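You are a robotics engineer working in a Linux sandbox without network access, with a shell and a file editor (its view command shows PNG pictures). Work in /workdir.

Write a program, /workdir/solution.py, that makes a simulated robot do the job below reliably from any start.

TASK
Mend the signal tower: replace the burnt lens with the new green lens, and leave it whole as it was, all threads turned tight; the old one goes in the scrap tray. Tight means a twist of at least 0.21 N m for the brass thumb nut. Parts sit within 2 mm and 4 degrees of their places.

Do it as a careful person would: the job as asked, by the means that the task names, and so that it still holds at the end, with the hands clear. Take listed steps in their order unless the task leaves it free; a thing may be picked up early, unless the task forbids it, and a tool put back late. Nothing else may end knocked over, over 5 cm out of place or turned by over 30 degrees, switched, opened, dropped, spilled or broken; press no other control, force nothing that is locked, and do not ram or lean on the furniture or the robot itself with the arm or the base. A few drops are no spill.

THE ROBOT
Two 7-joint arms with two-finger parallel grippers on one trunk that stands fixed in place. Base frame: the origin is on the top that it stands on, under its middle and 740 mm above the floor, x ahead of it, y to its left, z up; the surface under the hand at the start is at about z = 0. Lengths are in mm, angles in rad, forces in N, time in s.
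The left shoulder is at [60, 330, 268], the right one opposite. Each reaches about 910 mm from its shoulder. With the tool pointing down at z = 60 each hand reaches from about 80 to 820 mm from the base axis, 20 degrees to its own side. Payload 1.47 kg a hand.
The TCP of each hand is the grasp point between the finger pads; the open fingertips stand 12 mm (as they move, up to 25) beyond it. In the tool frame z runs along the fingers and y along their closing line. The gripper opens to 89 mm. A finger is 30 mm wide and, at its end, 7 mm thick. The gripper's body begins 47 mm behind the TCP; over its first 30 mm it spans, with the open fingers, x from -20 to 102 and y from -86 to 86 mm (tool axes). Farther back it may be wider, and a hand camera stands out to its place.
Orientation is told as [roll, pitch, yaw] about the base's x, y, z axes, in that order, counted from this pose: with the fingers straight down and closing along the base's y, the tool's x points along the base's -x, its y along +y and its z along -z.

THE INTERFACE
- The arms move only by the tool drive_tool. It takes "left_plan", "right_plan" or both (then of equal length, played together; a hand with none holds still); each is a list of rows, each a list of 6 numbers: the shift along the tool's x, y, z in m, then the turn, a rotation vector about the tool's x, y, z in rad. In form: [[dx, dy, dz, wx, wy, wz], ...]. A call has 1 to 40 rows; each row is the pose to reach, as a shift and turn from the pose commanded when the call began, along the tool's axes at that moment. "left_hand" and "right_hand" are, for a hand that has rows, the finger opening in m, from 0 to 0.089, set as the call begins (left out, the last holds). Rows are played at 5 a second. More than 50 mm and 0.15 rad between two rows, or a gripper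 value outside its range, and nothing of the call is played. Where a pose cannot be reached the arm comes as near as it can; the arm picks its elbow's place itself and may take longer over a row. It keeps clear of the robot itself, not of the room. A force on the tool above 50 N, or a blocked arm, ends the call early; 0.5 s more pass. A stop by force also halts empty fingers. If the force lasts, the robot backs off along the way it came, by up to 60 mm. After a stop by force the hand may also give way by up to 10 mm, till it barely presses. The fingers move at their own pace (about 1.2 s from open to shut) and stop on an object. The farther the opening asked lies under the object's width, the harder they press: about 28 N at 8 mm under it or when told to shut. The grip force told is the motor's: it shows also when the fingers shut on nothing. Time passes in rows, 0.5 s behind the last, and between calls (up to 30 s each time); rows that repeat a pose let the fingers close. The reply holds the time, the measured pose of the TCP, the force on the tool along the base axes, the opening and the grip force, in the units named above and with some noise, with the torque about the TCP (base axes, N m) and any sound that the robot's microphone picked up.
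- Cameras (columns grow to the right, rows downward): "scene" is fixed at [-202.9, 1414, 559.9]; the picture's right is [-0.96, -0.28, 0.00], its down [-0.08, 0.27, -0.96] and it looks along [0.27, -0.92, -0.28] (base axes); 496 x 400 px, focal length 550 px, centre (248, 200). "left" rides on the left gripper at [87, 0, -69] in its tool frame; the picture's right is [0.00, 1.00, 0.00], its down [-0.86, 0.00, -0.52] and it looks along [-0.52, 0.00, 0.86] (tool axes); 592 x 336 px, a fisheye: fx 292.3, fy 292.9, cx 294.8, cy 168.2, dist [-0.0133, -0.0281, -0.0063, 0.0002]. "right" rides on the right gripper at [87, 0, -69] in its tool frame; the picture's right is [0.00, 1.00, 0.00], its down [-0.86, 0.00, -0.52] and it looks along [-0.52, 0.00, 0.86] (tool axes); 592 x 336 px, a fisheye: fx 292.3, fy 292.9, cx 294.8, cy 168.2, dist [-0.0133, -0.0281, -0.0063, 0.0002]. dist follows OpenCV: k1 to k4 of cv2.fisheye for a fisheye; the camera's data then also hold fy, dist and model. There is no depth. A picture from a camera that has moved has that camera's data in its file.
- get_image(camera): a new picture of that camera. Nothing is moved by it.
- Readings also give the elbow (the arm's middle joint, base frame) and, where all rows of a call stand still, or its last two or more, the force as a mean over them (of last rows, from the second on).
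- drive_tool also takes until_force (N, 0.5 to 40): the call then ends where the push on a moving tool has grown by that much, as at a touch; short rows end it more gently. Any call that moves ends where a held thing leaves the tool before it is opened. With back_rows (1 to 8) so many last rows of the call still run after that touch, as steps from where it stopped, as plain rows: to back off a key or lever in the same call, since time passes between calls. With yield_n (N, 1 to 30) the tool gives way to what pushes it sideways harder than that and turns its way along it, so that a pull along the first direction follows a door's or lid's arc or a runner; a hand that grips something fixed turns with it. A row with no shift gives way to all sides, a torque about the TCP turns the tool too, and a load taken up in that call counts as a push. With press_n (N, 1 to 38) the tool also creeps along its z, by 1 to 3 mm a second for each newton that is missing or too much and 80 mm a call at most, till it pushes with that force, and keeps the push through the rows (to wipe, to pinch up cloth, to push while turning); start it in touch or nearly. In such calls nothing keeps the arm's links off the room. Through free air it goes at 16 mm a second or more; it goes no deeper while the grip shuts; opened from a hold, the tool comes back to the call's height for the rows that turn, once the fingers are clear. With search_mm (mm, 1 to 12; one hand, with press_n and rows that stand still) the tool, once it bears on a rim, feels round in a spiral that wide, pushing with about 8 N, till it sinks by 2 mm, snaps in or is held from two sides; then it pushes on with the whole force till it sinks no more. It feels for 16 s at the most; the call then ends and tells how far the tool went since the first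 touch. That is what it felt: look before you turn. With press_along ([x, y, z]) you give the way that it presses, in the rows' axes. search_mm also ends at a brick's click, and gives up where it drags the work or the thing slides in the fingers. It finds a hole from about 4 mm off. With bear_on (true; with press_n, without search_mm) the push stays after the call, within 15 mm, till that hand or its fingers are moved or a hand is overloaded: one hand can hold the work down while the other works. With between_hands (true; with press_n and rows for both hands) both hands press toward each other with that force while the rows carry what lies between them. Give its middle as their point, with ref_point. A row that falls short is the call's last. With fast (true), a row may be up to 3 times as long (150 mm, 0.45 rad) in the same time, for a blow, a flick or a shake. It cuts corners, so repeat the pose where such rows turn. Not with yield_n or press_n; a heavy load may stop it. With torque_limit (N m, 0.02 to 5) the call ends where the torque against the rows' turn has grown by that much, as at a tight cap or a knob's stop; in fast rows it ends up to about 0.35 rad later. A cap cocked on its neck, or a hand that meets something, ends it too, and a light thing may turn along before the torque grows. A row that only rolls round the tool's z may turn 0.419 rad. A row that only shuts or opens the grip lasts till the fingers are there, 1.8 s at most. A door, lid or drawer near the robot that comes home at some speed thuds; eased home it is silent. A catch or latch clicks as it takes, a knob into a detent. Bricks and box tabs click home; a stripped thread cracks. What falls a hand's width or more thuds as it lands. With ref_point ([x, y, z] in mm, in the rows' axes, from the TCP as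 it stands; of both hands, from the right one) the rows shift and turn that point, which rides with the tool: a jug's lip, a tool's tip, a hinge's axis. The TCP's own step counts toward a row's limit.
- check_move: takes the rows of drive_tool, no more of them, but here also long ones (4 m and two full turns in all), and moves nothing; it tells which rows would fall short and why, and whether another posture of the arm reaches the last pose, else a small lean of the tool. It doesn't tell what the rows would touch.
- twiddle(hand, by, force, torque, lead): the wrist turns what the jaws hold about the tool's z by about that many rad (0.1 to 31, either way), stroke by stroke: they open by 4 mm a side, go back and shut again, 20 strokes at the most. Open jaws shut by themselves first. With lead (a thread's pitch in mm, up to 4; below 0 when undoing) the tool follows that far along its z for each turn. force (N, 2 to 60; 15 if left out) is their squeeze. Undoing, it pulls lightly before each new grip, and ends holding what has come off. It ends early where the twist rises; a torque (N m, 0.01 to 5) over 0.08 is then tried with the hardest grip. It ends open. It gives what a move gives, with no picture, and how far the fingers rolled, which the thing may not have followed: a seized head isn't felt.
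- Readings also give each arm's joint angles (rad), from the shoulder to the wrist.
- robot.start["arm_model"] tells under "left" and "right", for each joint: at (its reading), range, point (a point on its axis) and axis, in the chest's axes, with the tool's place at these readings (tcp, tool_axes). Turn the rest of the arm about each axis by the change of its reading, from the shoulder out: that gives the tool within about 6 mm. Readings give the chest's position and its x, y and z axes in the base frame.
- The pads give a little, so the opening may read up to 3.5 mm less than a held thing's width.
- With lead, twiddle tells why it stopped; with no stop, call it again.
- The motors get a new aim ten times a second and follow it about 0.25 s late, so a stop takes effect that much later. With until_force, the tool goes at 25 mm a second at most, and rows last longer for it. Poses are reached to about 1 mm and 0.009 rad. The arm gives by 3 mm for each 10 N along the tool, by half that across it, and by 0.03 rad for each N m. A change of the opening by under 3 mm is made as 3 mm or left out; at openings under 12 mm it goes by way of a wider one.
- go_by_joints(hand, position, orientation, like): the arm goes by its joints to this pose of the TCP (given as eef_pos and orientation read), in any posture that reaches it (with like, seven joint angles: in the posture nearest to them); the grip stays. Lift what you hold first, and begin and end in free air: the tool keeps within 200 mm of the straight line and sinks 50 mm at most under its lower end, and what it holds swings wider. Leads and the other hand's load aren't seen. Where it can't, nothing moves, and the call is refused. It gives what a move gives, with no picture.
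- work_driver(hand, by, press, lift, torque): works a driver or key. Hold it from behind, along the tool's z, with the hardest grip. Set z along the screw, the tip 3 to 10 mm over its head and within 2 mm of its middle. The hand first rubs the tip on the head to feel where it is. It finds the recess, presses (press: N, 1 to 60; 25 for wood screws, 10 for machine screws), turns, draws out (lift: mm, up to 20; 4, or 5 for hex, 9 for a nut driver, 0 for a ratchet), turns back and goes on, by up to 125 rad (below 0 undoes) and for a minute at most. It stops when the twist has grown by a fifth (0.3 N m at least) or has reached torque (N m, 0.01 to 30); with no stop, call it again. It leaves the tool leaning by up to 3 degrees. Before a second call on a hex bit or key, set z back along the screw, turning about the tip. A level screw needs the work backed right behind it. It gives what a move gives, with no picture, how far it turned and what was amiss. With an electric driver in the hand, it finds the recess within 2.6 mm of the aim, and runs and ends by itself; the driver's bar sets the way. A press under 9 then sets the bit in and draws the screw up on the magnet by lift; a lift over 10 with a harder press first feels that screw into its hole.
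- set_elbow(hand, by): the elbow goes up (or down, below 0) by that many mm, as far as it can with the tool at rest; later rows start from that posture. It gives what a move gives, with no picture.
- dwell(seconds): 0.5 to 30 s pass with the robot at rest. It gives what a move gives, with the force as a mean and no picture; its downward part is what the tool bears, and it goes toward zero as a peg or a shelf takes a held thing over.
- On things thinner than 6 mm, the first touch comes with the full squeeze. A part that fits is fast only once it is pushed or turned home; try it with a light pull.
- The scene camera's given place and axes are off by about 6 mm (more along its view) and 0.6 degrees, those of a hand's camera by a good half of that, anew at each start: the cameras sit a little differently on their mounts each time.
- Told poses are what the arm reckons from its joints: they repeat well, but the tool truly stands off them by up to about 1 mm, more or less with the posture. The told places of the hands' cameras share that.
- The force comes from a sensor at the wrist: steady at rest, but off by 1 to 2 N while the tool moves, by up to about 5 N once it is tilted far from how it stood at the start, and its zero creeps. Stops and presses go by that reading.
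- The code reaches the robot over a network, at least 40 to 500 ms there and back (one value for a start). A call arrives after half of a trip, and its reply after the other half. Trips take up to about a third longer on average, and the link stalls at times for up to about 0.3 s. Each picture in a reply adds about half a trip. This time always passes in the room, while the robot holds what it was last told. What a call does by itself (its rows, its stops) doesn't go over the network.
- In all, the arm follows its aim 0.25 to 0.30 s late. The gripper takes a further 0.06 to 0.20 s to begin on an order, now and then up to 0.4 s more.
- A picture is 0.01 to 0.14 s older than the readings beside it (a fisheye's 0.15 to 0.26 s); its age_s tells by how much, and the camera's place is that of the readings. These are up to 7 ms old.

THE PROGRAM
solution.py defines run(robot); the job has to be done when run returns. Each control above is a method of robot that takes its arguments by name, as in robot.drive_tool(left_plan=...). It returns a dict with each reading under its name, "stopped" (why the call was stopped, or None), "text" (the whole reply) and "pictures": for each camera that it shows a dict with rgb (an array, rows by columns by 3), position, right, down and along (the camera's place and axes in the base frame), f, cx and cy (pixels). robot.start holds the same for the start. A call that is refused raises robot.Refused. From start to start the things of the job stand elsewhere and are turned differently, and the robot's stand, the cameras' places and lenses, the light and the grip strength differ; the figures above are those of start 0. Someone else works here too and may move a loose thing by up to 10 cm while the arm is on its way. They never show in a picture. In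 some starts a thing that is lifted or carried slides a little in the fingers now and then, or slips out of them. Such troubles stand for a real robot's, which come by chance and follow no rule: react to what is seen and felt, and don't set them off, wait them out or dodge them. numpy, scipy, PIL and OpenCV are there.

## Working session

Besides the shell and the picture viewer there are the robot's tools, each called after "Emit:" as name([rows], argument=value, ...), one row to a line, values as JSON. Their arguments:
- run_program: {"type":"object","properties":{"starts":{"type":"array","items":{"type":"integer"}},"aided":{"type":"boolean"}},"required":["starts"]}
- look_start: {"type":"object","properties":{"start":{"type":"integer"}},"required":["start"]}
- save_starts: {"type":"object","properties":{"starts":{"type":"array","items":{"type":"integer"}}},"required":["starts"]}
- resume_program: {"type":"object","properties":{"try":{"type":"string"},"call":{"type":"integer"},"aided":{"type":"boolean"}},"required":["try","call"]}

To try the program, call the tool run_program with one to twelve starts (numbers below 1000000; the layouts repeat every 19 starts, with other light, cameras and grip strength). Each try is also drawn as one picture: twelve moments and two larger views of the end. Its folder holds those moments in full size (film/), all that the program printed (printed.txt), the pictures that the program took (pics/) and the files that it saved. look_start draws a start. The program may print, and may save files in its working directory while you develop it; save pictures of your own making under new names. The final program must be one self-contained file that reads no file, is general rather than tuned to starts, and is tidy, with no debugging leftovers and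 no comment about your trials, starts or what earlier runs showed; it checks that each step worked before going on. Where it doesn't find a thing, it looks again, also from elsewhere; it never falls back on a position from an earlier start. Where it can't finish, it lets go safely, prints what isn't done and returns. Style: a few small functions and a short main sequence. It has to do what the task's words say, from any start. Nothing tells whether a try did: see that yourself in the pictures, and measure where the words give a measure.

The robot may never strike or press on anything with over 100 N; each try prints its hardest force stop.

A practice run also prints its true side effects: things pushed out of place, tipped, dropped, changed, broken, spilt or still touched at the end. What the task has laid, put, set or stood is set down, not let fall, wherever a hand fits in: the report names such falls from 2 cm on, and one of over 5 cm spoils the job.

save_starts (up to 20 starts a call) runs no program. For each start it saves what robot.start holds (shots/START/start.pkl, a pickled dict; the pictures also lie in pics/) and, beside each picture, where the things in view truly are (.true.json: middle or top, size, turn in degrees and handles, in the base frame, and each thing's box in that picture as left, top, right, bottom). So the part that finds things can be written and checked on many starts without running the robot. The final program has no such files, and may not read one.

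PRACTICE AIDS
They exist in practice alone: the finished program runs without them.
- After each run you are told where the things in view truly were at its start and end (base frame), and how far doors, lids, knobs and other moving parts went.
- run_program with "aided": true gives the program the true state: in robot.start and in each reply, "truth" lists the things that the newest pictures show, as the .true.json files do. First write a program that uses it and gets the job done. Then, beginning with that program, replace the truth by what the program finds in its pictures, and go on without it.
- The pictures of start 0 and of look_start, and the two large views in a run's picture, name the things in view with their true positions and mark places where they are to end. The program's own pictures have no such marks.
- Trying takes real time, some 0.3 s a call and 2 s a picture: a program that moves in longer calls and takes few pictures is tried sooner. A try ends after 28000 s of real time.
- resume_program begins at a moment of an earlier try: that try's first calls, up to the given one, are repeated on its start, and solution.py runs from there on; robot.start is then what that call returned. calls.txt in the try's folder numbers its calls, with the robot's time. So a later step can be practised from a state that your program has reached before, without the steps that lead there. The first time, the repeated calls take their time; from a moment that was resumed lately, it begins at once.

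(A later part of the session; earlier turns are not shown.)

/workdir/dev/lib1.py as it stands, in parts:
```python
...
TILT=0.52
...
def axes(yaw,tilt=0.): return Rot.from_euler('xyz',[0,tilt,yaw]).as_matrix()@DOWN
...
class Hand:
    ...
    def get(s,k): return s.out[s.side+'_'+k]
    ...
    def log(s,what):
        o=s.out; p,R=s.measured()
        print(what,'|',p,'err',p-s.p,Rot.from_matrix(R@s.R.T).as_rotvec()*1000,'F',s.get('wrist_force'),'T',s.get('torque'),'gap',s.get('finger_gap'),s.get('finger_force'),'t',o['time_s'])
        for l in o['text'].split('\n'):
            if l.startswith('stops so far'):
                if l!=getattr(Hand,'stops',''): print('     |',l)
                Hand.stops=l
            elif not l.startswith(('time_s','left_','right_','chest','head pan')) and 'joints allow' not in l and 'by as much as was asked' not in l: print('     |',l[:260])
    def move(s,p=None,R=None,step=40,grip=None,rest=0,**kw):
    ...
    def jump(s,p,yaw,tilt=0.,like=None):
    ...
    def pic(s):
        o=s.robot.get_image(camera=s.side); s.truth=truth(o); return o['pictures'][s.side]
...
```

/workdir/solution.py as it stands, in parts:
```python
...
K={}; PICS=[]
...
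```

```bash
cd /workdir && grep -n "chosen" runs/020_start56/log.txt | sed -n 6p; grep -n "pick green" runs/020_start46/log.txt; python3 - <<'EOF'
import re
L=open('/workdir/runs/020_start46/log.txt').read().split('\n')
i=[k for k,l in enumerate(L) if 'pick green' in l][0]; t=re.search(r't ([\d.]+)$',L[i-1]).group(1); print(t)
print([l for l in open('/workdir/runs/020_start46/calls.txt') if t in l])
EOF
cat dev/lib1.py > solution.py && cat >> solution.py <<'EOF'
PICS=[]; K={}
def see(H):
    p=H.pic(); PICS.append((p,H.truth,H.p.copy(),H.R.copy(),H.get('finger_gap'))); K.update(H.truth)
GEO={'orange lens':(25,40,22.6,5,66),'grey tower cover':(25,18,22.6,2.5,66),'brass thumb nut':(14,15,24.7,2.5,44)}
def offs(n,t):
    r,h,L,low,op=GEO[n]
    u=L*np.sin(t)-15*np.sign(t)*np.cos(t); z=low+L*np.cos(t)+15*abs(np.sin(t))-h/2
    return axes(0,t).T@[u,0,z]
def views(H,c):
    for d,y,t in (((0,0,200),-1.57,TILT),((0,0,75),-1.57,TILT),((0,0,75),-1.57,0),((0,0,75),-0.2,0)):
        H.move(np.r_[H.p[:2],max(H.p[2],120)]); H.move(np.r_[c[:2],max(120,20+d[2])],axes(y,t)); H.move(np.r_[c[:2],20+d[2]],rest=2); see(H)
def turn(H,n,c,yaw,t1,t2,flat,dest,z2):
    o=offs(n,flat); op=GEO[n][4]
    R=axes(yaw,t1); p=c+R@o
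    H.move(np.r_[H.p[:2],130]); H.move(np.r_[p[:2],130],R,grip=op); H.move(p+[0,0,40]); 
    if H.move(p,step=5,until_force=6,rest=1): print('TOUCH')
    H.move(grip=0); H.move(p+[0,0,60],step=20); see(H)
    R=axes(yaw,t2); q=np.r_[dest,z2]+R@o
    H.move(q+[0,0,60],R,step=20); see(H); print(K[n])
    H.move(q+[0,0,12]); H.move(q-[0,0,6],step=3,until_force=4); H.move(grip=op); H.move(H.p+[0,0,70]); see(H); print('RESULT',K[n])
def main(robot):
    H=Hand(robot,'right'); H.jump([330,-50,300],-1.57,TILT); see(H)
    for n,dest in (('orange lens',(310,60)),('grey tower cover',(310,-30)),('brass thumb nut',(320,-120))):
        print('=====',n); r,h=GEO[n][:2]
        turn(H,n,np.array(K[n]['centre']),-1.57,-0.57,1.0,-0.57,dest,r); views(H,np.array(K[n]['centre']))
        turn(H,n,np.array(K[n]['centre']),-1.57,-0.57,1.0,1.0,dest,h/2); views(H,np.array(K[n]['centre']))
    pickle.dump(PICS,open('pics.pkl','wb'))
EOF
```

```text
117:chosen right -0.79 clear 14
122:===== pick green lens
365.4
['153 365.4 s drive_tool\n']
```

```bash
cd /workdir; ls; ls dev runs; cat solution.py
```

```text
dev
pics
runs
shots
solution.py
start0
view
dev:
aided1.py
aided2_body.py
browse.py
colours.py
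kin.py
lib0.py
lib1.py
mont.py
show.py

runs:
002_start2
003_start0
004_start3
005_start3
006_start3
007_start3
008_start11
009_start19
009_start21
009_start22
009_start23
009_start24
009_start26
009_start28
009_start29
009_start31
009_start33
009_start35
009_start37
010_start21
011_start21
012_start3
013_start3
014_start3
015_start3
016_start38
016_start39
016_start40
016_start42
016_start43
016_start44
017_start44
018_start43
019_start43
020_start45
020_start46
020_start47
020_start48
020_start49
020_start50
020_start51
020_start52
020_start53
020_start54
020_start55
020_start56
import numpy as np, pickle, contextlib
from scipy.spatial.transform import Rotation as Rot
np.set_printoptions(suppress=True,precision=2,linewidth=200)
DOWN = np.diag([-1., 1, -1])
BASE={'left':np.array([60.,330]),'right':np.array([60.,-330])}
TILT=0.52
def wrap(a): return (a+np.pi)%(2*np.pi)-np.pi
def axes(yaw,tilt=0.): return Rot.from_euler('xyz',[0,tilt,yaw]).as_matrix()@DOWN
def truth(o): return {t['name']: t for t in o.get('truth', [])}
class Hand:
    def __init__(s,robot,side):
        s.robot,s.side=robot,side; s.out=robot.start; s.sync()
    def get(s,k): return s.out[s.side+'_'+k]
    def measured(s): return np.array(s.get('eef_pos'),float), Rot.from_euler('xyz',s.get('orientation')).as_matrix()@DOWN
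    def sync(s): s.p,s.R=s.measured()
    def log(s,what):
        o=s.out; p,R=s.measured()
        print(what,'|',p,'err',p-s.p,Rot.from_matrix(R@s.R.T).as_rotvec()*1000,'F',s.get('wrist_force'),'T',s.get('torque'),'gap',s.get('finger_gap'),s.get('finger_force'),'t',o['time_s'])
        for l in o['text'].split('\n'):
            if l.startswith('stops so far'):
                if l!=getattr(Hand,'stops',''): print('     |',l)
                Hand.stops=l
            elif not l.startswith(('time_s','left_','right_','chest','head pan')) and 'joints allow' not in l and 'by as much as was asked' not in l: print('     |',l[:260])
    def move(s,p=None,R=None,step=40,grip=None,rest=0,**kw):
        p=s.p if p is None else np.array(p,float); R=s.R if R is None else R
        d=s.R.T@(p-s.p); w=Rot.from_matrix(s.R.T@R).as_rotvec()
        n=int(min(40-rest,max(1,np.ceil(np.linalg.norm(d)/step),np.ceil(np.linalg.norm(w)/0.14))))
        rows=[np.r_[d/1000,w].__mul__(min(i,n)/n).tolist() for i in range(1,n+rest+1)]
        kw[s.side+'_plan']=rows
        if grip is not None: kw[s.side+'_hand']=grip/1000
        s.out=s.robot.drive_tool(**kw); s.p,s.R=p,R
        s.log('move')
        if s.out['stopped'] or 'press_n' in kw: s.sync()
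        return s.out['stopped']
    def jump(s,p,yaw,tilt=0.,like=None):
        R=axes(yaw,tilt); p=np.array(p,float)
        d=(p-247*R[:,2])[:2]-BASE[s.side]; az=np.arctan2(d[1],d[0]); g=1 if s.side=='right' else -1
        like=like or [g*az,0,0,1.7,0,1.4,g*wrap(az-yaw-np.pi)]
        try: s.out=s.robot.go_by_joints(hand=s.side,position=p.tolist(),orientation=[0.,tilt,wrap(yaw)],like=list(map(float,like)))
        except s.robot.Refused as e:
            print('REFUSED',p,yaw,tilt,e); return False
        s.p,s.R=p,R
        s.log('jump %s'%s.get('joint angles'))
        if s.out['stopped']: s.sync()
        return not s.out['stopped']
    def pic(s):
        o=s.robot.get_image(camera=s.side); s.truth=truth(o); return o['pictures'][s.side]
def run(robot):
    with open('log.txt','w') as f, contextlib.redirect_stdout(f):
        main(robot)
def park_left(L):
    g=np.sign(L.get('joint angles')[6])
    return L.jump([380,520,450],-1.0 if g>0 else 1.4,like=[1.0,-.3,-1.4,1.6,0,1.6,1.9*g])
def tcp(xy,z,yaw,tilt):
    return np.r_[np.array(xy[:2],float)+(5.2 if tilt else 0)*np.array([np.cos(yaw),np.sin(yaw)]),z]
PICS=[]; K={}
def see(H):
    p=H.pic(); PICS.append((p,H.truth,H.p.copy(),H.R.copy(),H.get('finger_gap'))); K.update(H.truth)
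GEO={'orange lens':(25,40,22.6,5,66),'grey tower cover':(25,18,22.6,2.5,66),'brass thumb nut':(14,15,24.7,2.5,44)}
def offs(n,t):
    r,h,L,low,op=GEO[n]
    u=L*np.sin(t)-15*np.sign(t)*np.cos(t); z=low+L*np.cos(t)+15*abs(np.sin(t))-h/2
    return axes(0,t).T@[u,0,z]
def views(H,c):
    for d,y,t in (((0,0,200),-1.57,TILT),((0,0,75),-1.57,TILT),((0,0,75),-1.57,0),((0,0,75),-0.2,0)):
        H.move(np.r_[H.p[:2],max(H.p[2],120)]); H.move(np.r_[c[:2],max(120,20+d[2])],axes(y,t)); H.move(np.r_[c[:2],20+d[2]],rest=2); see(H)
def turn(H,n,c,yaw,t1,t2,flat,dest,z2):
    o=offs(n,flat); op=GEO[n][4]
    R=axes(yaw,t1); p=c+R@o
    H.move(np.r_[H.p[:2],130]); H.move(np.r_[p[:2],130],R,grip=op); H.move(p+[0,0,40]); 
    if H.move(p,step=5,until_force=6,rest=1): print('TOUCH')
    H.move(grip=0); H.move(p+[0,0,60],step=20); see(H)
    R=axes(yaw,t2); q=np.r_[dest,z2]+R@o
    H.move(q+[0,0,60],R,step=20); see(H); print(K[n])
    H.move(q+[0,0,12]); H.move(q-[0,0,6],step=3,until_force=4); H.move(grip=op); H.move(H.p+[0,0,70]); see(H); print('RESULT',K[n])
def main(robot):
    H=Hand(robot,'right'); H.jump([330,-50,300],-1.57,TILT); see(H)
    for n,dest in (('orange lens',(310,60)),('grey tower cover',(310,-30)),('brass thumb nut',(320,-120))):
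        print('=====',n); r,h=GEO[n][:2]
        turn(H,n,np.array(K[n]['centre']),-1.57,-0.57,1.0,-0.57,dest,r); views(H,np.array(K[n]['centre']))
        turn(H,n,np.array(K[n]['centre']),-1.57,-0.57,1.0,1.0,dest,h/2); views(H,np.array(K[n]['centre']))
    pickle.dump(PICS,open('pics.pkl','wb'))
```

```bash
cd /workdir; cat dev/aided2_body.py; cat dev/browse.py; cat dev/colours.py; cat dev/kin.py
```

```text
HAND=np.array([(0,38,8,16),(0,-38,8,16),(0,46,-15,18),(0,-46,-15,18),(0,56,-45,24),(0,-56,-45,24),(0,0,-100,50),(-45,0,-105,25),(88,0,-82,22),(0,0,-170,45),(0,0,-240,60)],float)
K={}; PICS=[]
def see(H):
    p=H.pic(); PICS.append((p,H.truth,H.p.copy(),H.R.copy(),H.get('finger_gap')))
    for n,t in H.truth.items():
        if 'centre' not in t: continue
        if n==K.get('_held'):
            p,R=H.measured(); z,tilt,op=gr(n); hh=(t['size'][2]/2 if t['tilt']<20 else 20)
            d=np.array(t['centre'])-p+[0,0,z-hh]+(5.2*np.r_[R[:2,2]/-np.sin(tilt),0] if tilt else 0)
            if np.linalg.norm(d-K.get('_d',d))>1.6 or t['tilt']>1: print('   EVENT slide',n,d.round(1),'tilt',t['tilt'],'tcp',p)
            K['_d']=d
        elif n in K and n!=K.get('_last') and (np.linalg.norm(np.subtract(K[n]['centre'],t['centre']))>3 or abs(K[n]['tilt']-t['tilt'])>2): print('   EVENT moved',n,K[n]['centre'],t['centre'],t['tilt'],'tcp',H.p)
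        K[n]=t
def obstacles(skip):
    o=[(0,0,55,120),(50,0,35,120),(-30,0,40,700),(60,330,90,600),(60,-330,90,600),(*K['T'],38,185)]
    for n,t in K.items():
        if n in(skip,'T') or n[0]=='_': continue
        c=np.array(t['centre'][:2]); a=np.radians(t['yaw']); u=np.array([np.cos(a),np.sin(a)]); v=np.array([-u[1],u[0]])
        if n=='leaflet': o+=[(*(c+i*u+j*v),30,265) for i in range(-180,181,45) for j in(-66,0,66)]
        elif n=='scrap tray': o+=[(*(c+i*u+j*v),25,36) for i in (-42,0,42) for j in(-32,32)]
        else: o.append((*c,25,t['foot_top_z'][1]))
    return np.array(o,float)
def options(xy,z,tilt,skip,sides=('right','left')):
    O=obstacles(skip); out=[]
    for side in sides:
      for yaw in np.arange(-15,17)*np.pi/16:
        R=axes(yaw,tilt); p=tcp(xy,z,yaw,tilt); S=p+HAND[:,:3]@R.T
        dxy=np.maximum(np.linalg.norm(S[:,None,:2]-O[None,:,:2],axis=2)-O[:,2],0); dz=np.maximum(S[:,2:3]-O[:,3],0)
        c=min((np.hypot(dxy,dz)-HAND[:,3:]).min(),(545-S[:,0]-HAND[:,3]).min())
        d=(p-247*R[:,2])[:2]-BASE[side]; az=np.arctan2(d[1],d[0]); r=np.hypot(*d)
        if abs(wrap(yaw-az))<0.3 or r<200: continue
        out.append((min(c,30)-max(0,260-r)*0.2-2*abs(wrap(yaw+1.57))-(15 if side=='left' else 0),c,side,yaw))
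    return sorted(out,reverse=True)
def go(H,p,yaw,tilt):
    if H.jump(p,yaw,tilt): return True
    if H.out['stopped']: held(H); return False
    ok=H.jump([330,-100,300],-1.57,tilt)
    if H.out['stopped']: held(H)
    ok=ok and H.jump(p,yaw,tilt)
    if H.out['stopped']: held(H)
    return ok
def reach(hands,xy,z,tilt,skip,sides=('right',)):
    for sc,c,side,yaw in options(xy,z,tilt,skip,sides)[:10]:
        H=hands[side]
        if go(H,tcp(xy,280,yaw,tilt),yaw,tilt):
            o=H.robot.check_move(**{side+'_plan':[np.r_[H.R.T@[0,0,(z-280)/1000*k],0,0,0].tolist() for k in (.5,1)]})
            if 'every row' in o['text']: print('chosen',side,round(yaw,2),'clear',round(c)); return H,yaw
            print(o['text'][:150])
    raise RuntimeError('no reach')
GR={'brass thumb nut':(27,0,40),'grey tower cover':(28.5,0,66)}
def gr(n): return GR.get(n,(35.1,TILT,66))
class Lost(Exception): pass
def hold(H,n):
    H.move(grip=0); K['_held']=K['_last']=n; K.pop('_d',None); see(H)
def let(H,op):
    H.move(grip=op); K['_held']=None; see(H)
def held(H):
    n=K.get('_held')
    if n and (H.out['stopped'] and 'left the tool' in H.out['stopped'] or H.get('finger_gap')<20):
        p=H.p.copy(); K['_held']=None
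        H.move(grip=66); H.robot.dwell(seconds=2); see(H); H.move([H.p[0],H.p[1],300]); see(H)
        for q,y in (([300,-150,400],-1.2),([290,110,400],-1.2),([150,30,400],-0.6)):
            go(H,q,y,TILT); see(H)
        print('   EVENT lost',n,'tcp',p,'now',K[n]['centre'],K[n]['tilt'])
        raise Lost()
def pick(hands,n):
    print('===== pick',n)
    z,tilt,op=gr(n)
    if K[n]['tilt']>10 or K[n]['centre'][2]>26: raise RuntimeError('not upright')
    for k in range(3):
        xy=np.array(K[n]['centre'][:2])
        H,yaw=reach(hands,xy,z,tilt,n); see(H)
        if np.linalg.norm(xy-K[n]['centre'][:2])>2: continue
        H.move(tcp(xy,z+60,yaw,tilt),grip=op,rest=2); see(H)
        if np.linalg.norm(xy-K[n]['centre'][:2])<2: break
        H.move(tcp(xy,280,yaw,tilt))
    H.move(tcp(xy,z,yaw,tilt),step=10,until_force=8,rest=2); see(H)
    hold(H,n)
    H.move(tcp(xy,280,yaw,tilt)); held(H); see(H)
def put(hands,n,xy,floor=0):
    print('===== put',n,xy)
    z,tilt,op=gr(n)
    H,yaw=reach(hands,xy,z+floor,tilt,n if not floor else 'scrap tray'); see(H)
    if floor: xy=K['scrap tray']['centre'][:2]
    H.move(tcp(xy,z+floor+35,yaw,tilt)); held(H); see(H)
    H.move(tcp(xy,z+floor-6,yaw,tilt),step=3,until_force=4); held(H)
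    let(H,op)
    H.move(tcp(xy,280,yaw,tilt)); see(H)
YAW=-0.8
def take(H,n,z0):
    print('===== take',n)
    z,tilt,op=gr(n); T=K['T']
    go(H,tcp(T,280,YAW,tilt),YAW,tilt)
    H.move(tcp(T,220,YAW,tilt),grip=op,rest=2); see(H)
    H.move(tcp(T,z0+z,YAW,tilt),step=10,until_force=8,rest=2); see(H)
    hold(H,n)
    H.move(tcp(T,220,YAW,tilt),step=15); held(H); see(H)
    H.move(tcp(T,280,YAW,tilt)); held(H); see(H)
def fit(H,n,z0):
    print('===== fit',n)
    z,tilt,op=gr(n); T=K['T']
    if not go(H,tcp(T,280,YAW,tilt),YAW,tilt): raise RuntimeError('no way')
    see(H); T=T-K['_d'][:2]*(np.linalg.norm(K['_d'][:2])>2); z-=K['_d'][2]
    H.move(tcp(T,175+z+8,YAW,tilt),rest=2); held(H); see(H)
    if n=='brass thumb nut':
        H.move(tcp(T,190,YAW,tilt),step=2,until_force=4); see(H); K['_held']=None; return
    if H.move(tcp(T,175+z-10,YAW,tilt),step=2,until_force=4):
        H.move(rest=3,press_n=8,search_mm=5,press_along=(H.R.T@[0,0,-1.]).tolist())
    H.move([*H.p[:2],z0+z-5],step=5,until_force=8); held(H); see(H)
    let(H,op)
    H.move(tcp(T,280,YAW,tilt),step=25); see(H)
def onrod(n): return np.linalg.norm(K[n]['centre'][:2]-K['T'])<4
def remove(hands,n,z0,s,floor=0,have=False):
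    for k in range(3):
        try:
            if have: have=False
            elif onrod(n): take(hands['right'],n,z0)
            else: pick(hands,n)
            return put(hands,n,K['scrap tray']['centre'][:2] if floor else s,floor)
        except Lost: pass
def main(robot):
    try: job(robot); print('EVENT done')
    except RuntimeError as e: print('EVENT gave up',e)
    finally: pickle.dump(PICS,open('pics.pkl','wb'))
def job(robot):
    L=Hand(robot,'left'); H=Hand(robot,'right'); hands={'left':L,'right':H}
    park_left(L)
    for p,y in (([300,-150,400],-1.2),([290,110,400],-1.2),([150,30,400],-0.6)):
        H.jump(p,y,TILT); see(H)
    T=K['T']=np.array(K['brass thumb nut']['centre'][:2])
    spots=[]
    O=obstacles(None)
    for x in (410,):
        for y in range(20,-400,-10):
            if (np.linalg.norm(O[:,:2]-[x,y],axis=1)-O[:,2]).min()>65 and all(abs(y-s[1])>=80 for s in spots): spots.append((x,y))
    n=K['_last']='brass thumb nut'
    for y in (-0.8,-2.4,-3.9):
        H.jump([*T,280],y); H.move([*T,225],grip=40,rest=2); see(H); H.move([*T,280])
    H.jump([*T,280],-2.4)
    H.move([*T,193],step=10,until_force=8,rest=2); see(H)
    for i in range(6):
        H.out=robot.twiddle(hand='right',by=-31,force=30,lead=-1.0); H.sync(); H.log('twiddle %s'%H.get('joint angles'))
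        if 'come off' in H.out['text']: break
        H.move([*T,min(H.p[2],198.5)]); H.move(grip=0)
        if not H.move(H.p+[0,0,8],step=1,until_force=8): break
        H.move(grip=40)
    else: raise RuntimeError('nut')
    hold(H,n)
    try: H.move([*T,280],step=15); held(H); see(H); have=True
    except Lost: have=False
    remove(hands,n,171.5,spots[3],have=have)
    for (n,z0),s in zip((('grey tower cover',148),('red lens',112),('orange lens',76)),spots[2::-1]):
        remove(hands,n,z0,s)
    remove(hands,'burnt lens',40,None,4)
    for n,z0 in (('green lens',40),('orange lens',76),('red lens',112),('grey tower cover',148),('brass thumb nut',166)):
        for k in range(3):
            try: pick(hands,n); fit(H,n,z0); break
            except Lost: pass
    for i in range(6):
        H.out=robot.twiddle(hand='right',by=31,force=30,torque=0.35,lead=1.0); H.sync(); H.log('twiddle %s'%H.get('joint angles')); see(H)
        if 'stopped: ' in H.out['text']: break
    H.move([*T,280]); see(H)
import pickle,sys,cv2,numpy as np
def sheet(items,out,cols=4,sc=1.0,crop=None):
    ims=[]
    for im,label in items:
        im=im[...,::-1].copy()
        if crop: im=im[crop[1]:crop[3],crop[0]:crop[2]]
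        im=cv2.resize(im,None,fx=sc,fy=sc,interpolation=cv2.INTER_CUBIC if sc>=1 else cv2.INTER_AREA)
        cv2.putText(im,label,(3,12),0,0.42,(0,255,255),1); ims.append(im)
    H=max(i.shape[0] for i in ims); W=max(i.shape[1] for i in ims)
    ims=[cv2.copyMakeBorder(i,0,H-i.shape[0],0,W-i.shape[1],0) for i in ims]
    while len(ims)%cols: ims.append(ims[0]*0)
    cv2.imwrite(out,np.vstack([np.hstack(ims[i:i+cols]) for i in range(0,len(ims),cols)]))
if __name__=='__main__':
    P=pickle.load(open(sys.argv[1]+'/pics.pkl','rb'))
    if len(sys.argv)==2:
        print(' '.join(f"{i}:{p[2][2]:.0f}/{p[4]:.0f}" for i,p in enumerate(P)))
    else:
        sheet([(P[int(i)][0]['rgb'],f"{i} {P[int(i)][2].round()}") for i in sys.argv[2:]],'view/a.png',4,1.0,(136,40,456,336))
import pickle,glob,numpy as np,cv2
np.set_printoptions(precision=2,suppress=True,linewidth=200)
def project(pic,P):
    d=(P-np.array(pic['position']))@np.array([pic['right'],pic['down'],pic['along']]).T
    r=np.hypot(d[...,0],d[...,1])+1e-9; t=np.arctan2(r,d[...,2])
    s=t*np.polyval([*pic['dist'][::-1],1],t*t)/r
    return np.stack([pic['cx']+pic['f']*s*d[...,0],pic['cy']+pic['fy']*s*d[...,1]],-1)
def sample(pic,P):
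    uv=np.round(project(pic,P)).astype(int); ok=(uv[:,0]>60)&(uv[:,0]<530)&(uv[:,1]>=0)&(uv[:,1]<215)
    return pic['rgb'][uv[ok,1],uv[ok,0]].astype(float)
def feat(c):
    l=np.log(c+8); return np.stack([l[...,0]-l[...,1],l[...,2]-l[...,1],np.log(c.max(-1)+8)],-1)
if __name__=='__main__':
  G=np.stack(np.meshgrid(np.arange(0,520,10),np.arange(-400,400,10),[0]),-1).reshape(-1,3)
  D={}
  for f in sorted(glob.glob('runs/0[12][60]_*/pics.pkl')):
    P=pickle.load(open(f,'rb')); tabs=[]
    for pic,tr,p,R,gap in P:
        c=sample(pic,G)
        if len(c)<30: continue
        tab=np.median(feat(c),0); tabs.append(tab)
        D.setdefault('table',[]).append(feat(c[::10])-tab)
        for n,t in tr.items():
            if 'centre' not in t or t['tilt']>1 or n=='leaflet': continue
            c0=np.array(t['centre']); top=t['foot_top_z'][1]
            if np.linalg.norm(c0-pic['position'])>330: continue
            ring=lambda r,z,a=np.linspace(0,6.28,16): np.c_[c0[0]+r*np.cos(a),c0[1]+r*np.sin(a),a*0+z]
            v=np.array(pic['position'])-c0; a0=np.arctan2(v[1],v[0])
            if n=='scrap tray': D.setdefault(n,[]).append(feat(sample(pic,ring(40,10)))-tab); continue
            if top<45:
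                if 'lens' in n:
                    if np.hypot(v[0],v[1])>90: D.setdefault(n,[]).append(feat(sample(pic,ring(25,top-18,a0+np.linspace(-.7,.7,8))))-tab)
                    D.setdefault('black',[]).append(feat(sample(pic,ring(11,top-3)))-tab)
                else: D.setdefault(n,[]).append(feat(sample(pic,ring(13 if 'cover' in n else 8,top)))-tab)
            elif 'lens' in n and top<160 and np.hypot(v[0],v[1])>70: D.setdefault(n+' T',[]).append(feat(sample(pic,ring(25,top-18,a0+np.linspace(-.7,.7,8))))-tab)
    tabs=np.array(tabs); print(f[5:16],np.median(tabs,0),tabs.std(0))
  for n,v in D.items():
    v=np.concatenate(v); print(n.ljust(18),len(v),*[np.percentile(v[:,i],[5,25,50,75,95]) for i in range(3)])
import numpy as np, pickle
from scipy.spatial.transform import Rotation as Rot
from scipy.optimize import least_squares
M = pickle.load(open('/workdir/shots/0/start.pkl','rb'))['arm_model']
R0 = np.diag([-1., 1, -1])
def rot(r=0,p=0,y=0): return Rot.from_euler('xyz', [r,p,y]).as_matrix() @ R0
def fk(h,q):
    m=M[h]; R=np.eye(3); t=np.zeros(3); pts=[]
    for i in range(7):
        p=np.array(m['point'][i]); a=np.array(m['axis'][i]); a=a/np.linalg.norm(a)
        pts.append(R@p+t+[0,0,268])
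        Ri=Rot.from_rotvec(a*(q[i]-m['at'][i])).as_matrix()
        t=t+R@(p-Ri@p); R=R@Ri
    return R@np.array(m['tcp'])+t+[0,0,268], R@np.array(m['tool_axes']).T, np.array(pts)
def ik(h,p,R,q0,w=0.002):
    lo,hi=np.array(M[h]['range']).T
    def f(q):
        P,Q,_=fk(h,q)
        return np.r_[(P-p)/100,Rot.from_matrix(R.T@Q).as_rotvec(),w*(q-q0)]
    s=least_squares(f,np.clip(q0,lo+1e-3,hi-1e-3),bounds=(lo,hi))
    return s.x, np.linalg.norm(s.fun[:6])
if __name__=='__main__':
    np.set_printoptions(precision=2,suppress=True)
    print(fk('left',[0.019, -1.651, 0.696, 2.569, 0.813, 2.072, 1.997]))
    print(fk('right',[0]*7)); print(fk('left',[0]*7))
```

Emit:
resume_program(try="020_start46", call=153, aided=true)

```text
start 46: the program ran to its end; ended at 579 s after 182 calls; force stops 1, the hardest at 52 N; side effects: none; picture: runs/021_start46/film.png
truly, at the start (base frame, mm): green lens middle [131.0, 72.0, 20.0], turned 105.0 degrees; orange lens middle [185.0, 200.0, 96.0], turned -90.0 degrees; red lens middle [185.0, 200.0, 132.0], turned -90.0 degrees; grey tower cover middle [185.0, 200.0, 157.0], turned -90.0 degrees; brass thumb nut middle [185.0, 200.0, 173.0], turned -90.0 degrees; burnt lens middle [185.0, 200.0, 60.0], turned -90.0 degrees; scrap tray top [152.0, -109.0, 4.0], turned -150.0 degrees; leaflet middle [361.0, 550.0, 133.0], turned -105.0 degrees
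truly, at the end (base frame, mm):
```

View /workdir/start0/pics/000_scene.png

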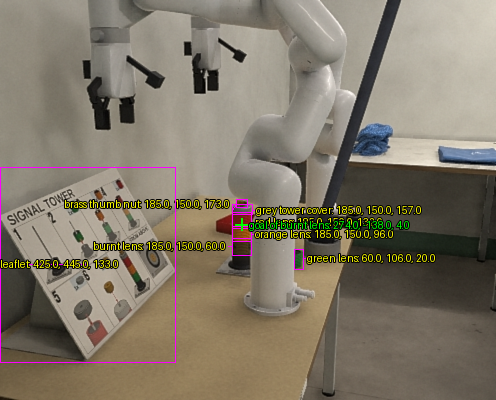

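```bash
cd /workdir; cut -c1-250 runs/021_start46/log.txt | head -80; ls runs/021_start46; cat runs/021_start46/printed.txt | tail
```

```text
jump [0.199, -0.574, 0.312, 2.443, 0.717, 1.1, -1.375] | [330.3 -50.3 300.1] err [ 0.3 -0.3  0.1] [-0.    4.34  1.48] F [0.8, -0.1, -0.6] T [0.04, 0.08, 0.05] gap 65.7 0.0 t 367.3
===== orange lens
move | [330.3 -49.3 130.3] err [0.3 0.7 0.3] [-0.    1.74  3.99] F [0.1, 0.1, -0.7] T [0.04, 0.0, -0.01] gap 65.7 0.1 t 369.1
move | [410.   18.3 130.1] err [-0.   -0.27  0.1 ] [ 0.   -1.68  4.08] F [0.6, 0.4, -0.2] T [-0.05, 0.08, -0.06] gap 65.7 0.1 t 372.1
move | [410.   17.8  72.1] err [-0.   -0.77 -0.02] [ 0.01 -3.37  5.16] F [0.6, 1.1, -0.3] T [-0.13, 0.07, -0.04] gap 65.7 0.0 t 373.1
move | [409.6  18.5  32.1] err [-0.4  -0.07 -0.02] [ 0.   -1.68  4.08] F [0.8, 0.4, 0.1] T [-0.03, 0.1, -0.06] gap 65.7 0.0 t 376.3
move | [410.   18.5  32.2] err [-0.   -0.07  0.08] [-1.   -1.68  2.08] F [0.6, 0.4, -0.3] T [-0.06, 0.08, -0.04] gap 48.4 27.4 t 378.2
move | [410.   18.3  92.4] err [-0.   -0.27  0.28] [-1.   -1.68  2.08] F [0.8, 0.5, -0.5] T [-0.05, 0.09, -0.06] gap 48.4 27.4 t 379.6
move | [310.2  47.3  85. ] err [ 0.19 -0.58  0.42] [-4.    2.71  0.2 ] F [-0.3, -1.1, -1.5] T [0.2, -0.02, -0.06] gap 48.4 27.5 t 382.8
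{'name': 'orange lens', 'centre': [310.0, 60.0, 86.0], 'size': [50.0, 50.0, 40.0], 'yaw': -180.0, 'tilt': 90, 'foot_top_z': [50.0, 121.0]}
move | [309.4  48.3  36.7] err [-0.61  0.42  0.12] [ 0.01  2.16 -4.63] F [0.1, -0.9, -1.2] T [0.15, 0.0, -0.01] gap 48.4 27.2 t 384.0
move | [309.4  48.1  25.1] err [-0.61  0.22  6.52] [ 0.    1.62 -3.48] F [-0.2, -0.6, -0.4] T [0.18, -0.05, -0.04] gap 48.4 27.6 t 386.0
move | [309.4  48.1  25.1] err [0. 0. 0.] [0. 0. 0.] F [-0.4, -0.6, -1.1] T [0.17, -0.03, -0.06] gap 65.7 0.1 t 387.2
move | [310.3  47.9  95.3] err [ 0.9 -0.2  0.2] [-2.  -2.7  2.8] F [-0.1, -1.0, -1.5] T [0.26, -0.02, -0.02] gap 65.7 0.1 t 388.2
RESULT {'name': 'orange lens', 'centre': [310.0, 61.0, 24.0], 'size': [50.0, 50.0, 40.0], 'yaw': 180.0, 'tilt': 90, 'foot_top_z': [-11.0, 60.0]}
move | [310.5  47.8 120.1] err [ 1.1 -0.3  0.1] [-2.   -1.62  2.48] F [0.0, -0.5, -1.1] T [0.18, -0.02, -0.03] gap 65.7 0.1 t 389.2
move | [310.2  60.4 219.9] err [ 0.2 -0.6 -0.1] [ 0.   -0.87  0.5 ] F [0.4, -0.5, -0.6] T [0.11, 0.05, 0.02] gap 65.7 0.0 t 390.8
move | [310.6  60.4 220.4] err [ 0.6 -0.6  0.4] [ 2.   -0.86  0.5 ] F [0.5, -0.5, -0.6] T [0.11, 0.06, 0.03] gap 65.7 0.0 t 392.0
move | [310.6  60.4 220.3] err [ 0.6 -0.6  0.3] [ 2.   -0.86  0.5 ] F [0.5, -0.5, -0.6] T [0.11, 0.06, 0.03] gap 65.7 0.0 t 393.1
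move | [310.4  60.3 120.2] err [ 0.4 -0.7  0.2] [ 2.   -1.73  2.  ] F [-0.1, 0.0, -1.1] T [0.07, 0.0, -0.01] gap 65.7 0.1 t 394.7
move | [310.6  60.7  94.7] err [ 0.6 -0.3 -0.3] [ 0.   -1.74  2.01] F [0.4, -0.7, -0.7] T [0.15, 0.05, 0.02] gap 65.7 0.2 t 395.9
move | [310.1  60.4 120. ] err [ 0.1 -0.6  0. ] [2. 0. 1.] F [-0.3, -0.4, -0.9] T [0.11, -0.02, -0.02] gap 65.7 0.0 t 397.0
move | [310.7  60.3 119.8] err [ 0.7 -0.7 -0.2] [ 0.01 -3.    5.  ] F [0.2, -0.2, -0.4] T [0.04, 0.02, -0.01] gap 65.7 0.1 t 398.4
move | [310.2  60.3  95. ] err [ 0.2 -0.7  0. ] [ 1.01 -2.    6.  ] F [0.7, 0.2, -0.4] T [-0.01, 0.1, -0.01] gap 65.7 0.0 t 399.6
move | [310.5  60.9 120.1] err [ 0.5 -0.1  0.1] [ 3.01 -1.99  6.  ] F [0.7, 0.2, -0.1] T [-0.01, 0.1, 0.0] gap 65.7 0.1 t 400.8
move | [310.2  60.5 119.8] err [ 0.2 -0.5 -0.2] [ 2.35  1.57 10.  ] F [0.6, -0.1, -0.5] T [0.02, 0.11, 0.01] gap 65.7 0.0 t 403.4
move | [310.6  60.5  94.9] err [ 0.6 -0.5 -0.1] [ 1.96 -0.39  7.  ] F [0.7, 0.1, -0.2] T [-0.02, 0.1, 0.0] gap 65.7 0.1 t 404.6
move | [310.8  60.6 129.5] err [ 0.8 -0.4 -0.5] [ 3.92 -0.78  7.  ] F [1.2, -0.3, -0.9] T [0.06, 0.18, -0.01] gap 65.7 0.0 t 405.6
move | [311.2  70.  129.6] err [ 1.21 -0.82 -0.4 ] [-3.99 -3.37  5.17] F [1.2, 0.4, -0.2] T [-0.05, 0.14, -0.09] gap 65.7 0.1 t 408.5
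move | [310.8  70.   74.8] err [ 0.81 -0.82 -0.12] [-4.   -0.02  6.  ] F [0.5, 0.2, -0.1] T [-0.01, 0.07, -0.03] gap 65.7 0.0 t 409.5
move | [310.4  70.3  34.8] err [ 0.41 -0.52 -0.12] [-2.   -0.01  8.  ] F [0.7, 0.5, -0.3] T [-0.07, 0.09, -0.05] gap 65.7 0.0 t 412.1
move | [310.4  70.3  35.1] err [ 0.41 -0.52  0.18] [-2.   -0.01  8.  ] F [0.9, 0.5, 0.0] T [-0.07, 0.11, -0.07] gap 48.4 27.4 t 414.1
move | [310.   70.3  94.8] err [ 0.01 -0.52 -0.12] [-2.   -0.01  8.  ] F [0.5, 0.2, -0.8] T [-0.02, 0.07, -0.04] gap 48.4 26.7 t 415.5
move | [311.1  48.2  90.2] err [ 1.09 -0.89  0.37] [-0.    1.62  3.52] F [-0.3, -1.0, -1.4] T [0.18, -0.02, -0.04] gap 48.4 27.1 t 418.7
{'name': 'orange lens', 'centre': [311.0, 58.0, 81.0], 'size': [50.0, 50.0, 40.0], 'yaw': 136.0, 'tilt': 180, 'foot_top_z': [61.0, 100.0]}
move | [310.2  48.2  41.7] err [ 0.19 -0.89 -0.13] [-2.    2.71  3.2 ] F [-0.4, -0.9, -1.8] T [0.22, -0.04, -0.04] gap 48.4 27.0 t 419.9
move | [311.1  48.6  29.5] err [ 1.09 -0.49  5.67] [-2.    1.62  3.52] F [-0.7, -1.1, -0.2] T [0.21, -0.05, -0.04] gap 48.4 28.0 t 421.8
move | [311.1  48.6  29.5] err [0. 0. 0.] [0. 0. 0.] F [-0.2, -0.7, -1.2] T [0.19, -0.02, -0.04] gap 65.7 0.0 t 423.1
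move | [310.4  48.3  98.7] err [-0.7 -0.3 -0.8] [ 2.06 -7.56  0.23] F [-1.0, -0.8, -1.0] T [0.18, -0.09, -0.14] gap 65.7 0.0 t 424.1
RESULT {'name': 'orange lens', 'centre': [311.0, 58.0, 20.0], 'size': [50.0, 50.0, 40.0], 'yaw': 136.0, 'tilt': 180, 'foot_top_z': [0.0, 40.0]}
move | [311.   47.5 119.9] err [-0.1 -1.1 -0.1] [ 2.05 -6.48  1.91] F [-0.4, -0.7, -0.7] T [0.13, -0.03, -0.06] gap 65.7 0.1 t 425.1
move | [310.3  57.4 220. ] err [-0.7 -0.6  0. ] [ 0.   -2.6  -0.49] F [-0.3, -0.6, -0.7] T [0.13, -0.03, -0.02] gap 65.7 0.2 t 426.8
move | [310.2  57.5 219.9] err [-0.8 -0.5 -0.1] [ 2.   -1.73 -2.  ] F [-0.2, -0.6, -0.7] T [0.12, -0.02, -0.02] gap 65.7 0.1 t 428.1
move | [310.2  57.5 219.9] err [-0.8 -0.5 -0.1] [ 2.   -1.73 -2.  ] F [-0.2, -0.6, -0.7] T [0.12, -0.02, -0.03] gap 65.7 0.0 t 429.1
move | [310.8  57.4 119.8] err [-0.2 -0.6 -0.2] [ 4.   -1.73 -2.  ] F [0.5, -0.3, -0.3] T [0.07, 0.06, 0.03] gap 65.7 0.1 t 430.3
move | [310.8  57.6  95. ] err [-0.2 -0.4  0. ] [ 2.   -0.87 -1.5 ] F [0.1, -0.3, -0.7] T [0.09, 0.02, 0.0] gap 65.7 0.0 t 431.6
move | [310.2  57.5 119.6] err [-0.8 -0.5 -0.4] [ 2.   -0.86  0.5 ] F [0.0, -0.3, -0.8] T [0.09, 0.0, -0.01] gap 65.7 0.0 t 432.7
move | [310.4  57.7 119.9] err [-0.6 -0.3 -0.1] [-0. -7. -3.] F [1.0, 0.5, -0.5] T [-0.06, 0.14, 0.0] gap 65.7 0.2 t 434.1
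move | [311.   57.2  95.2] err [ 0.  -0.8  0.2] [ 0. -7. -1.] F [0.8, 0.2, 0.0] T [-0.02, 0.13, 0.0] gap 65.7 0.0 t 435.4
move | [310.7  57.5 120.1] err [-0.3 -0.5  0.1] [ 2.   -7.   -1.01] F [0.3, 0.3, -0.2] T [-0.03, 0.05, -0.01] gap 65.7 0.1 t 436.4
move | [310.1  57.8 119.7] err [-0.9 -0.2 -0.3] [ 0.97 -5.3   3.  ] F [0.7, 0.3, -0.3] T [-0.04, 0.11, -0.01] gap 65.7 0.1 t 439.0
move | [310.8  57.6  94.4] err [-0.2 -0.4 -0.6] [ 0.96 -5.3  -0.99] F [0.6, 0.2, -0.6] T [-0.01, 0.07, 0.0] gap 65.7 0.0 t 440.4
===== grey tower cover
move | [310.4  57.5 129.7] err [-0.6 -0.5 -0.3] [ 2.92 -5.7  -0.99] F [0.9, 0.1, -0.3] T [-0.01, 0.13, 0.0] gap 65.7 0.1 t 441.5
move | [ 410.1 -141.5  129.9] err [-0.9  -1.07 -0.1 ] [ 3.   -4.21  1.69] F [0.6, -0.2, 0.1] T [0.04, 0.09, -0.05] gap 65.7 0.0 t 444.3
move | [ 410.3 -141.2   69.2] err [-0.7  -0.77 -0.42] [-1.   -3.37  3.16] F [0.8, 0.6, -0.1] T [-0.06, 0.11, -0.06] gap 65.7 0.0 t 445.4
move | [ 410.3 -140.4   29.6] err [-0.7   0.03 -0.02] [ 1.01 -2.52  4.62] F [0.7, 0.6, 0.0] T [-0.06, 0.09, -0.05] gap 65.7 0.2 t 447.8
move | [ 410.5 -140.5   29.6] err [-0.5  -0.07 -0.02] [ 1.   -2.53 -2.38] F [0.9, 0.4, 0.2] T [-0.02, 0.11, -0.07] gap 48.4 27.3 t 449.7
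move | [ 410.6 -141.    90.1] err [-0.4  -0.57  0.48] [ 1.   -2.53 -2.38] F [0.8, 0.6, -0.2] T [-0.05, 0.1, -0.06] gap 48.4 26.6 t 451.1
move | [309.8 -50.6  84.1] err [-0.22  0.02 -0.48] [ 0.   -2.16 -4.37] F [-0.5, -1.0, -0.9] T [0.15, -0.04, -0.07] gap 48.4 26.9 t 454.9
{'name': 'grey tower cover', 'centre': [310.0, -31.0, 85.0], 'size': [50.0, 50.0, 18.0], 'yaw': -179.0, 'tilt': 90, 'foot_top_z': [50.0, 121.0]}
move | [309.6 -50.7  36.1] err [-0.42 -0.08 -0.48] [-2.   -1.08 -2.68] F [0.1, -1.1, -1.0] T [0.18, 0.0, 0.0] gap 48.4 27.3 t 456.1
move | [309.5 -50.6  25.1] err [-0.52  0.02  6.52] [-1. -0. -1.] F [-0.5, -1.6, -0.1] T [0.14, -0.04, -0.07] gap 48.4 26.7 t 458.0
move | [309.4 -50.6  25. ] err [-0.1  0.  -0.1] [-0.   -1.08 -1.68] F [-0.6, -1.0, -0.6] T [0.15, -0.06, -0.09] gap 66.4 0.0 t 459.2
move | [309.4 -51.5  95.2] err [-0.1 -0.9  0.1] [-0.99 -3.25  0.96] F [-0.1, -0.8, -0.9] T [0.18, 0.0, -0.03] gap 66.4 0.1 t 460.2
RESULT {'name': 'grey tower cover', 'centre': [309.0, -31.0, 24.0], 'size': [50.0, 50.0, 18.0], 'yaw': -180.0, 'tilt': 90, 'foot_top_z': [-11.0, 60.0]}
move | [309.2 -50.8 120.1] err [-0.3 -0.2  0.1] [ 3.01 -2.15  3.63] F [-0.2, -0.8, -0.6] T [0.13, -0.03, -0.05] gap 66.4 0.0 t 461.3
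move | [308.3 -32.4 220.5] err [-0.7 -1.4  0.5] [ 0.01 -6.07 -0.48] F [0.3, -0.4, -0.2] T [0.06, 0.04, 0.02] gap 66.4 0.0 t 462.8
move | [308.2 -32.3 220.2] err [-0.8 -1.3  0.2] [ 2.01 -4.33  1.51] F [0.3, -0.3, -0.7] T [0.09, 0.03, 0.01] gap 66.4 0.1 t 464.1
move | [308.2 -32.3 220.3] err [-0.8 -1.3  0.3] [ 2.01 -4.33  1.51] F [0.2, -0.3, -0.8] T [0.09, 0.02, 0.0] gap 66.4 0.0 t 465.0
move | [309.  -31.4 119.7] err [ 0.  -0.4 -0.3] [ 2.   -1.73  3.  ] F [0.5, -0.6, -0.6] T [0.12, 0.06, 0.03] gap 66.4 0.1 t 466.3
move | [309.3 -31.5  95. ] err [ 0.3 -0.5  0. ] [ 2.01 -4.33  1.51] F [0.5, -0.7, -0.5] T [0.12, 0.06, 0.03] gap 66.4 0.1 t 467.5
move | [308.9 -31.9 120.5] err [-0.1 -0.9  0.5] [ 0.02 -6.07  0.52] F [0.5, -0.5, -0.7] T [0.12, 0.06, 0.02] gap 66.4 0.2 t 468.5
move | [308.3 -31.4 120.1] err [-0.7 -0.4  0.1] [-1.99 -3.    2.  ] F [0.4, 0.3, -0.8] T [-0.01, 0.08, 0.0] gap 66.4 0.1 t 470.0
move | [308.9 -31.1  95.3] err [-0.1 -0.1  0.3] [ 0.01 -3.    4.  ] F [0.7, 0.1, -0.2] T [0.0, 0.11, 0.0] gap 66.4 0.0 t 471.2
move | [309.3 -31.8 119.9] err [ 0.3 -0.8 -0.1] [ 2.02 -4.99  4.99] F [0.5, 0.5, -0.8] T [-0.07, 0.08, -0.01] gap 66.4 0.0 t 472.2
move | [308.2 -31.6 120.1] err [-0.8 -0.6  0.1] [ 5.3   0.96 -1.  ] F [0.8, 0.4, -0.2] T [-0.06, 0.13, 0.0] gap 66.4 0.1 t 474.8
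move | [308.9 -31.5  94.9] err [-0.1 -0.5 -0.1] [ 2.55 -2.55  3.  ] F [0.6, 0.3, -0.7] T [-0.03, 0.08, 0.01] gap 66.4 0.1 t 476.1
move | [308.1 -31.6 130.1] err [-0.9 -0.6  0.1] [ 2.15 -4.51  3.01] F [0.5, 0.4, 0.0] T [-0.06, 0.09, -0.01] gap 66.4 0.1 t 477.0
move | [308.5 -12.5 130.4] err [-0.49  0.18  0.4 ] [ 0.99 -8.42  1.39] F [0.9, 0.1, 0.1] T [0.01, 0.12, -0.07] gap 66.4 0.1 t 479.9
calls.txt
film
film.png
log.txt
pics
pics.pkl
printed.txt
solution.py
```

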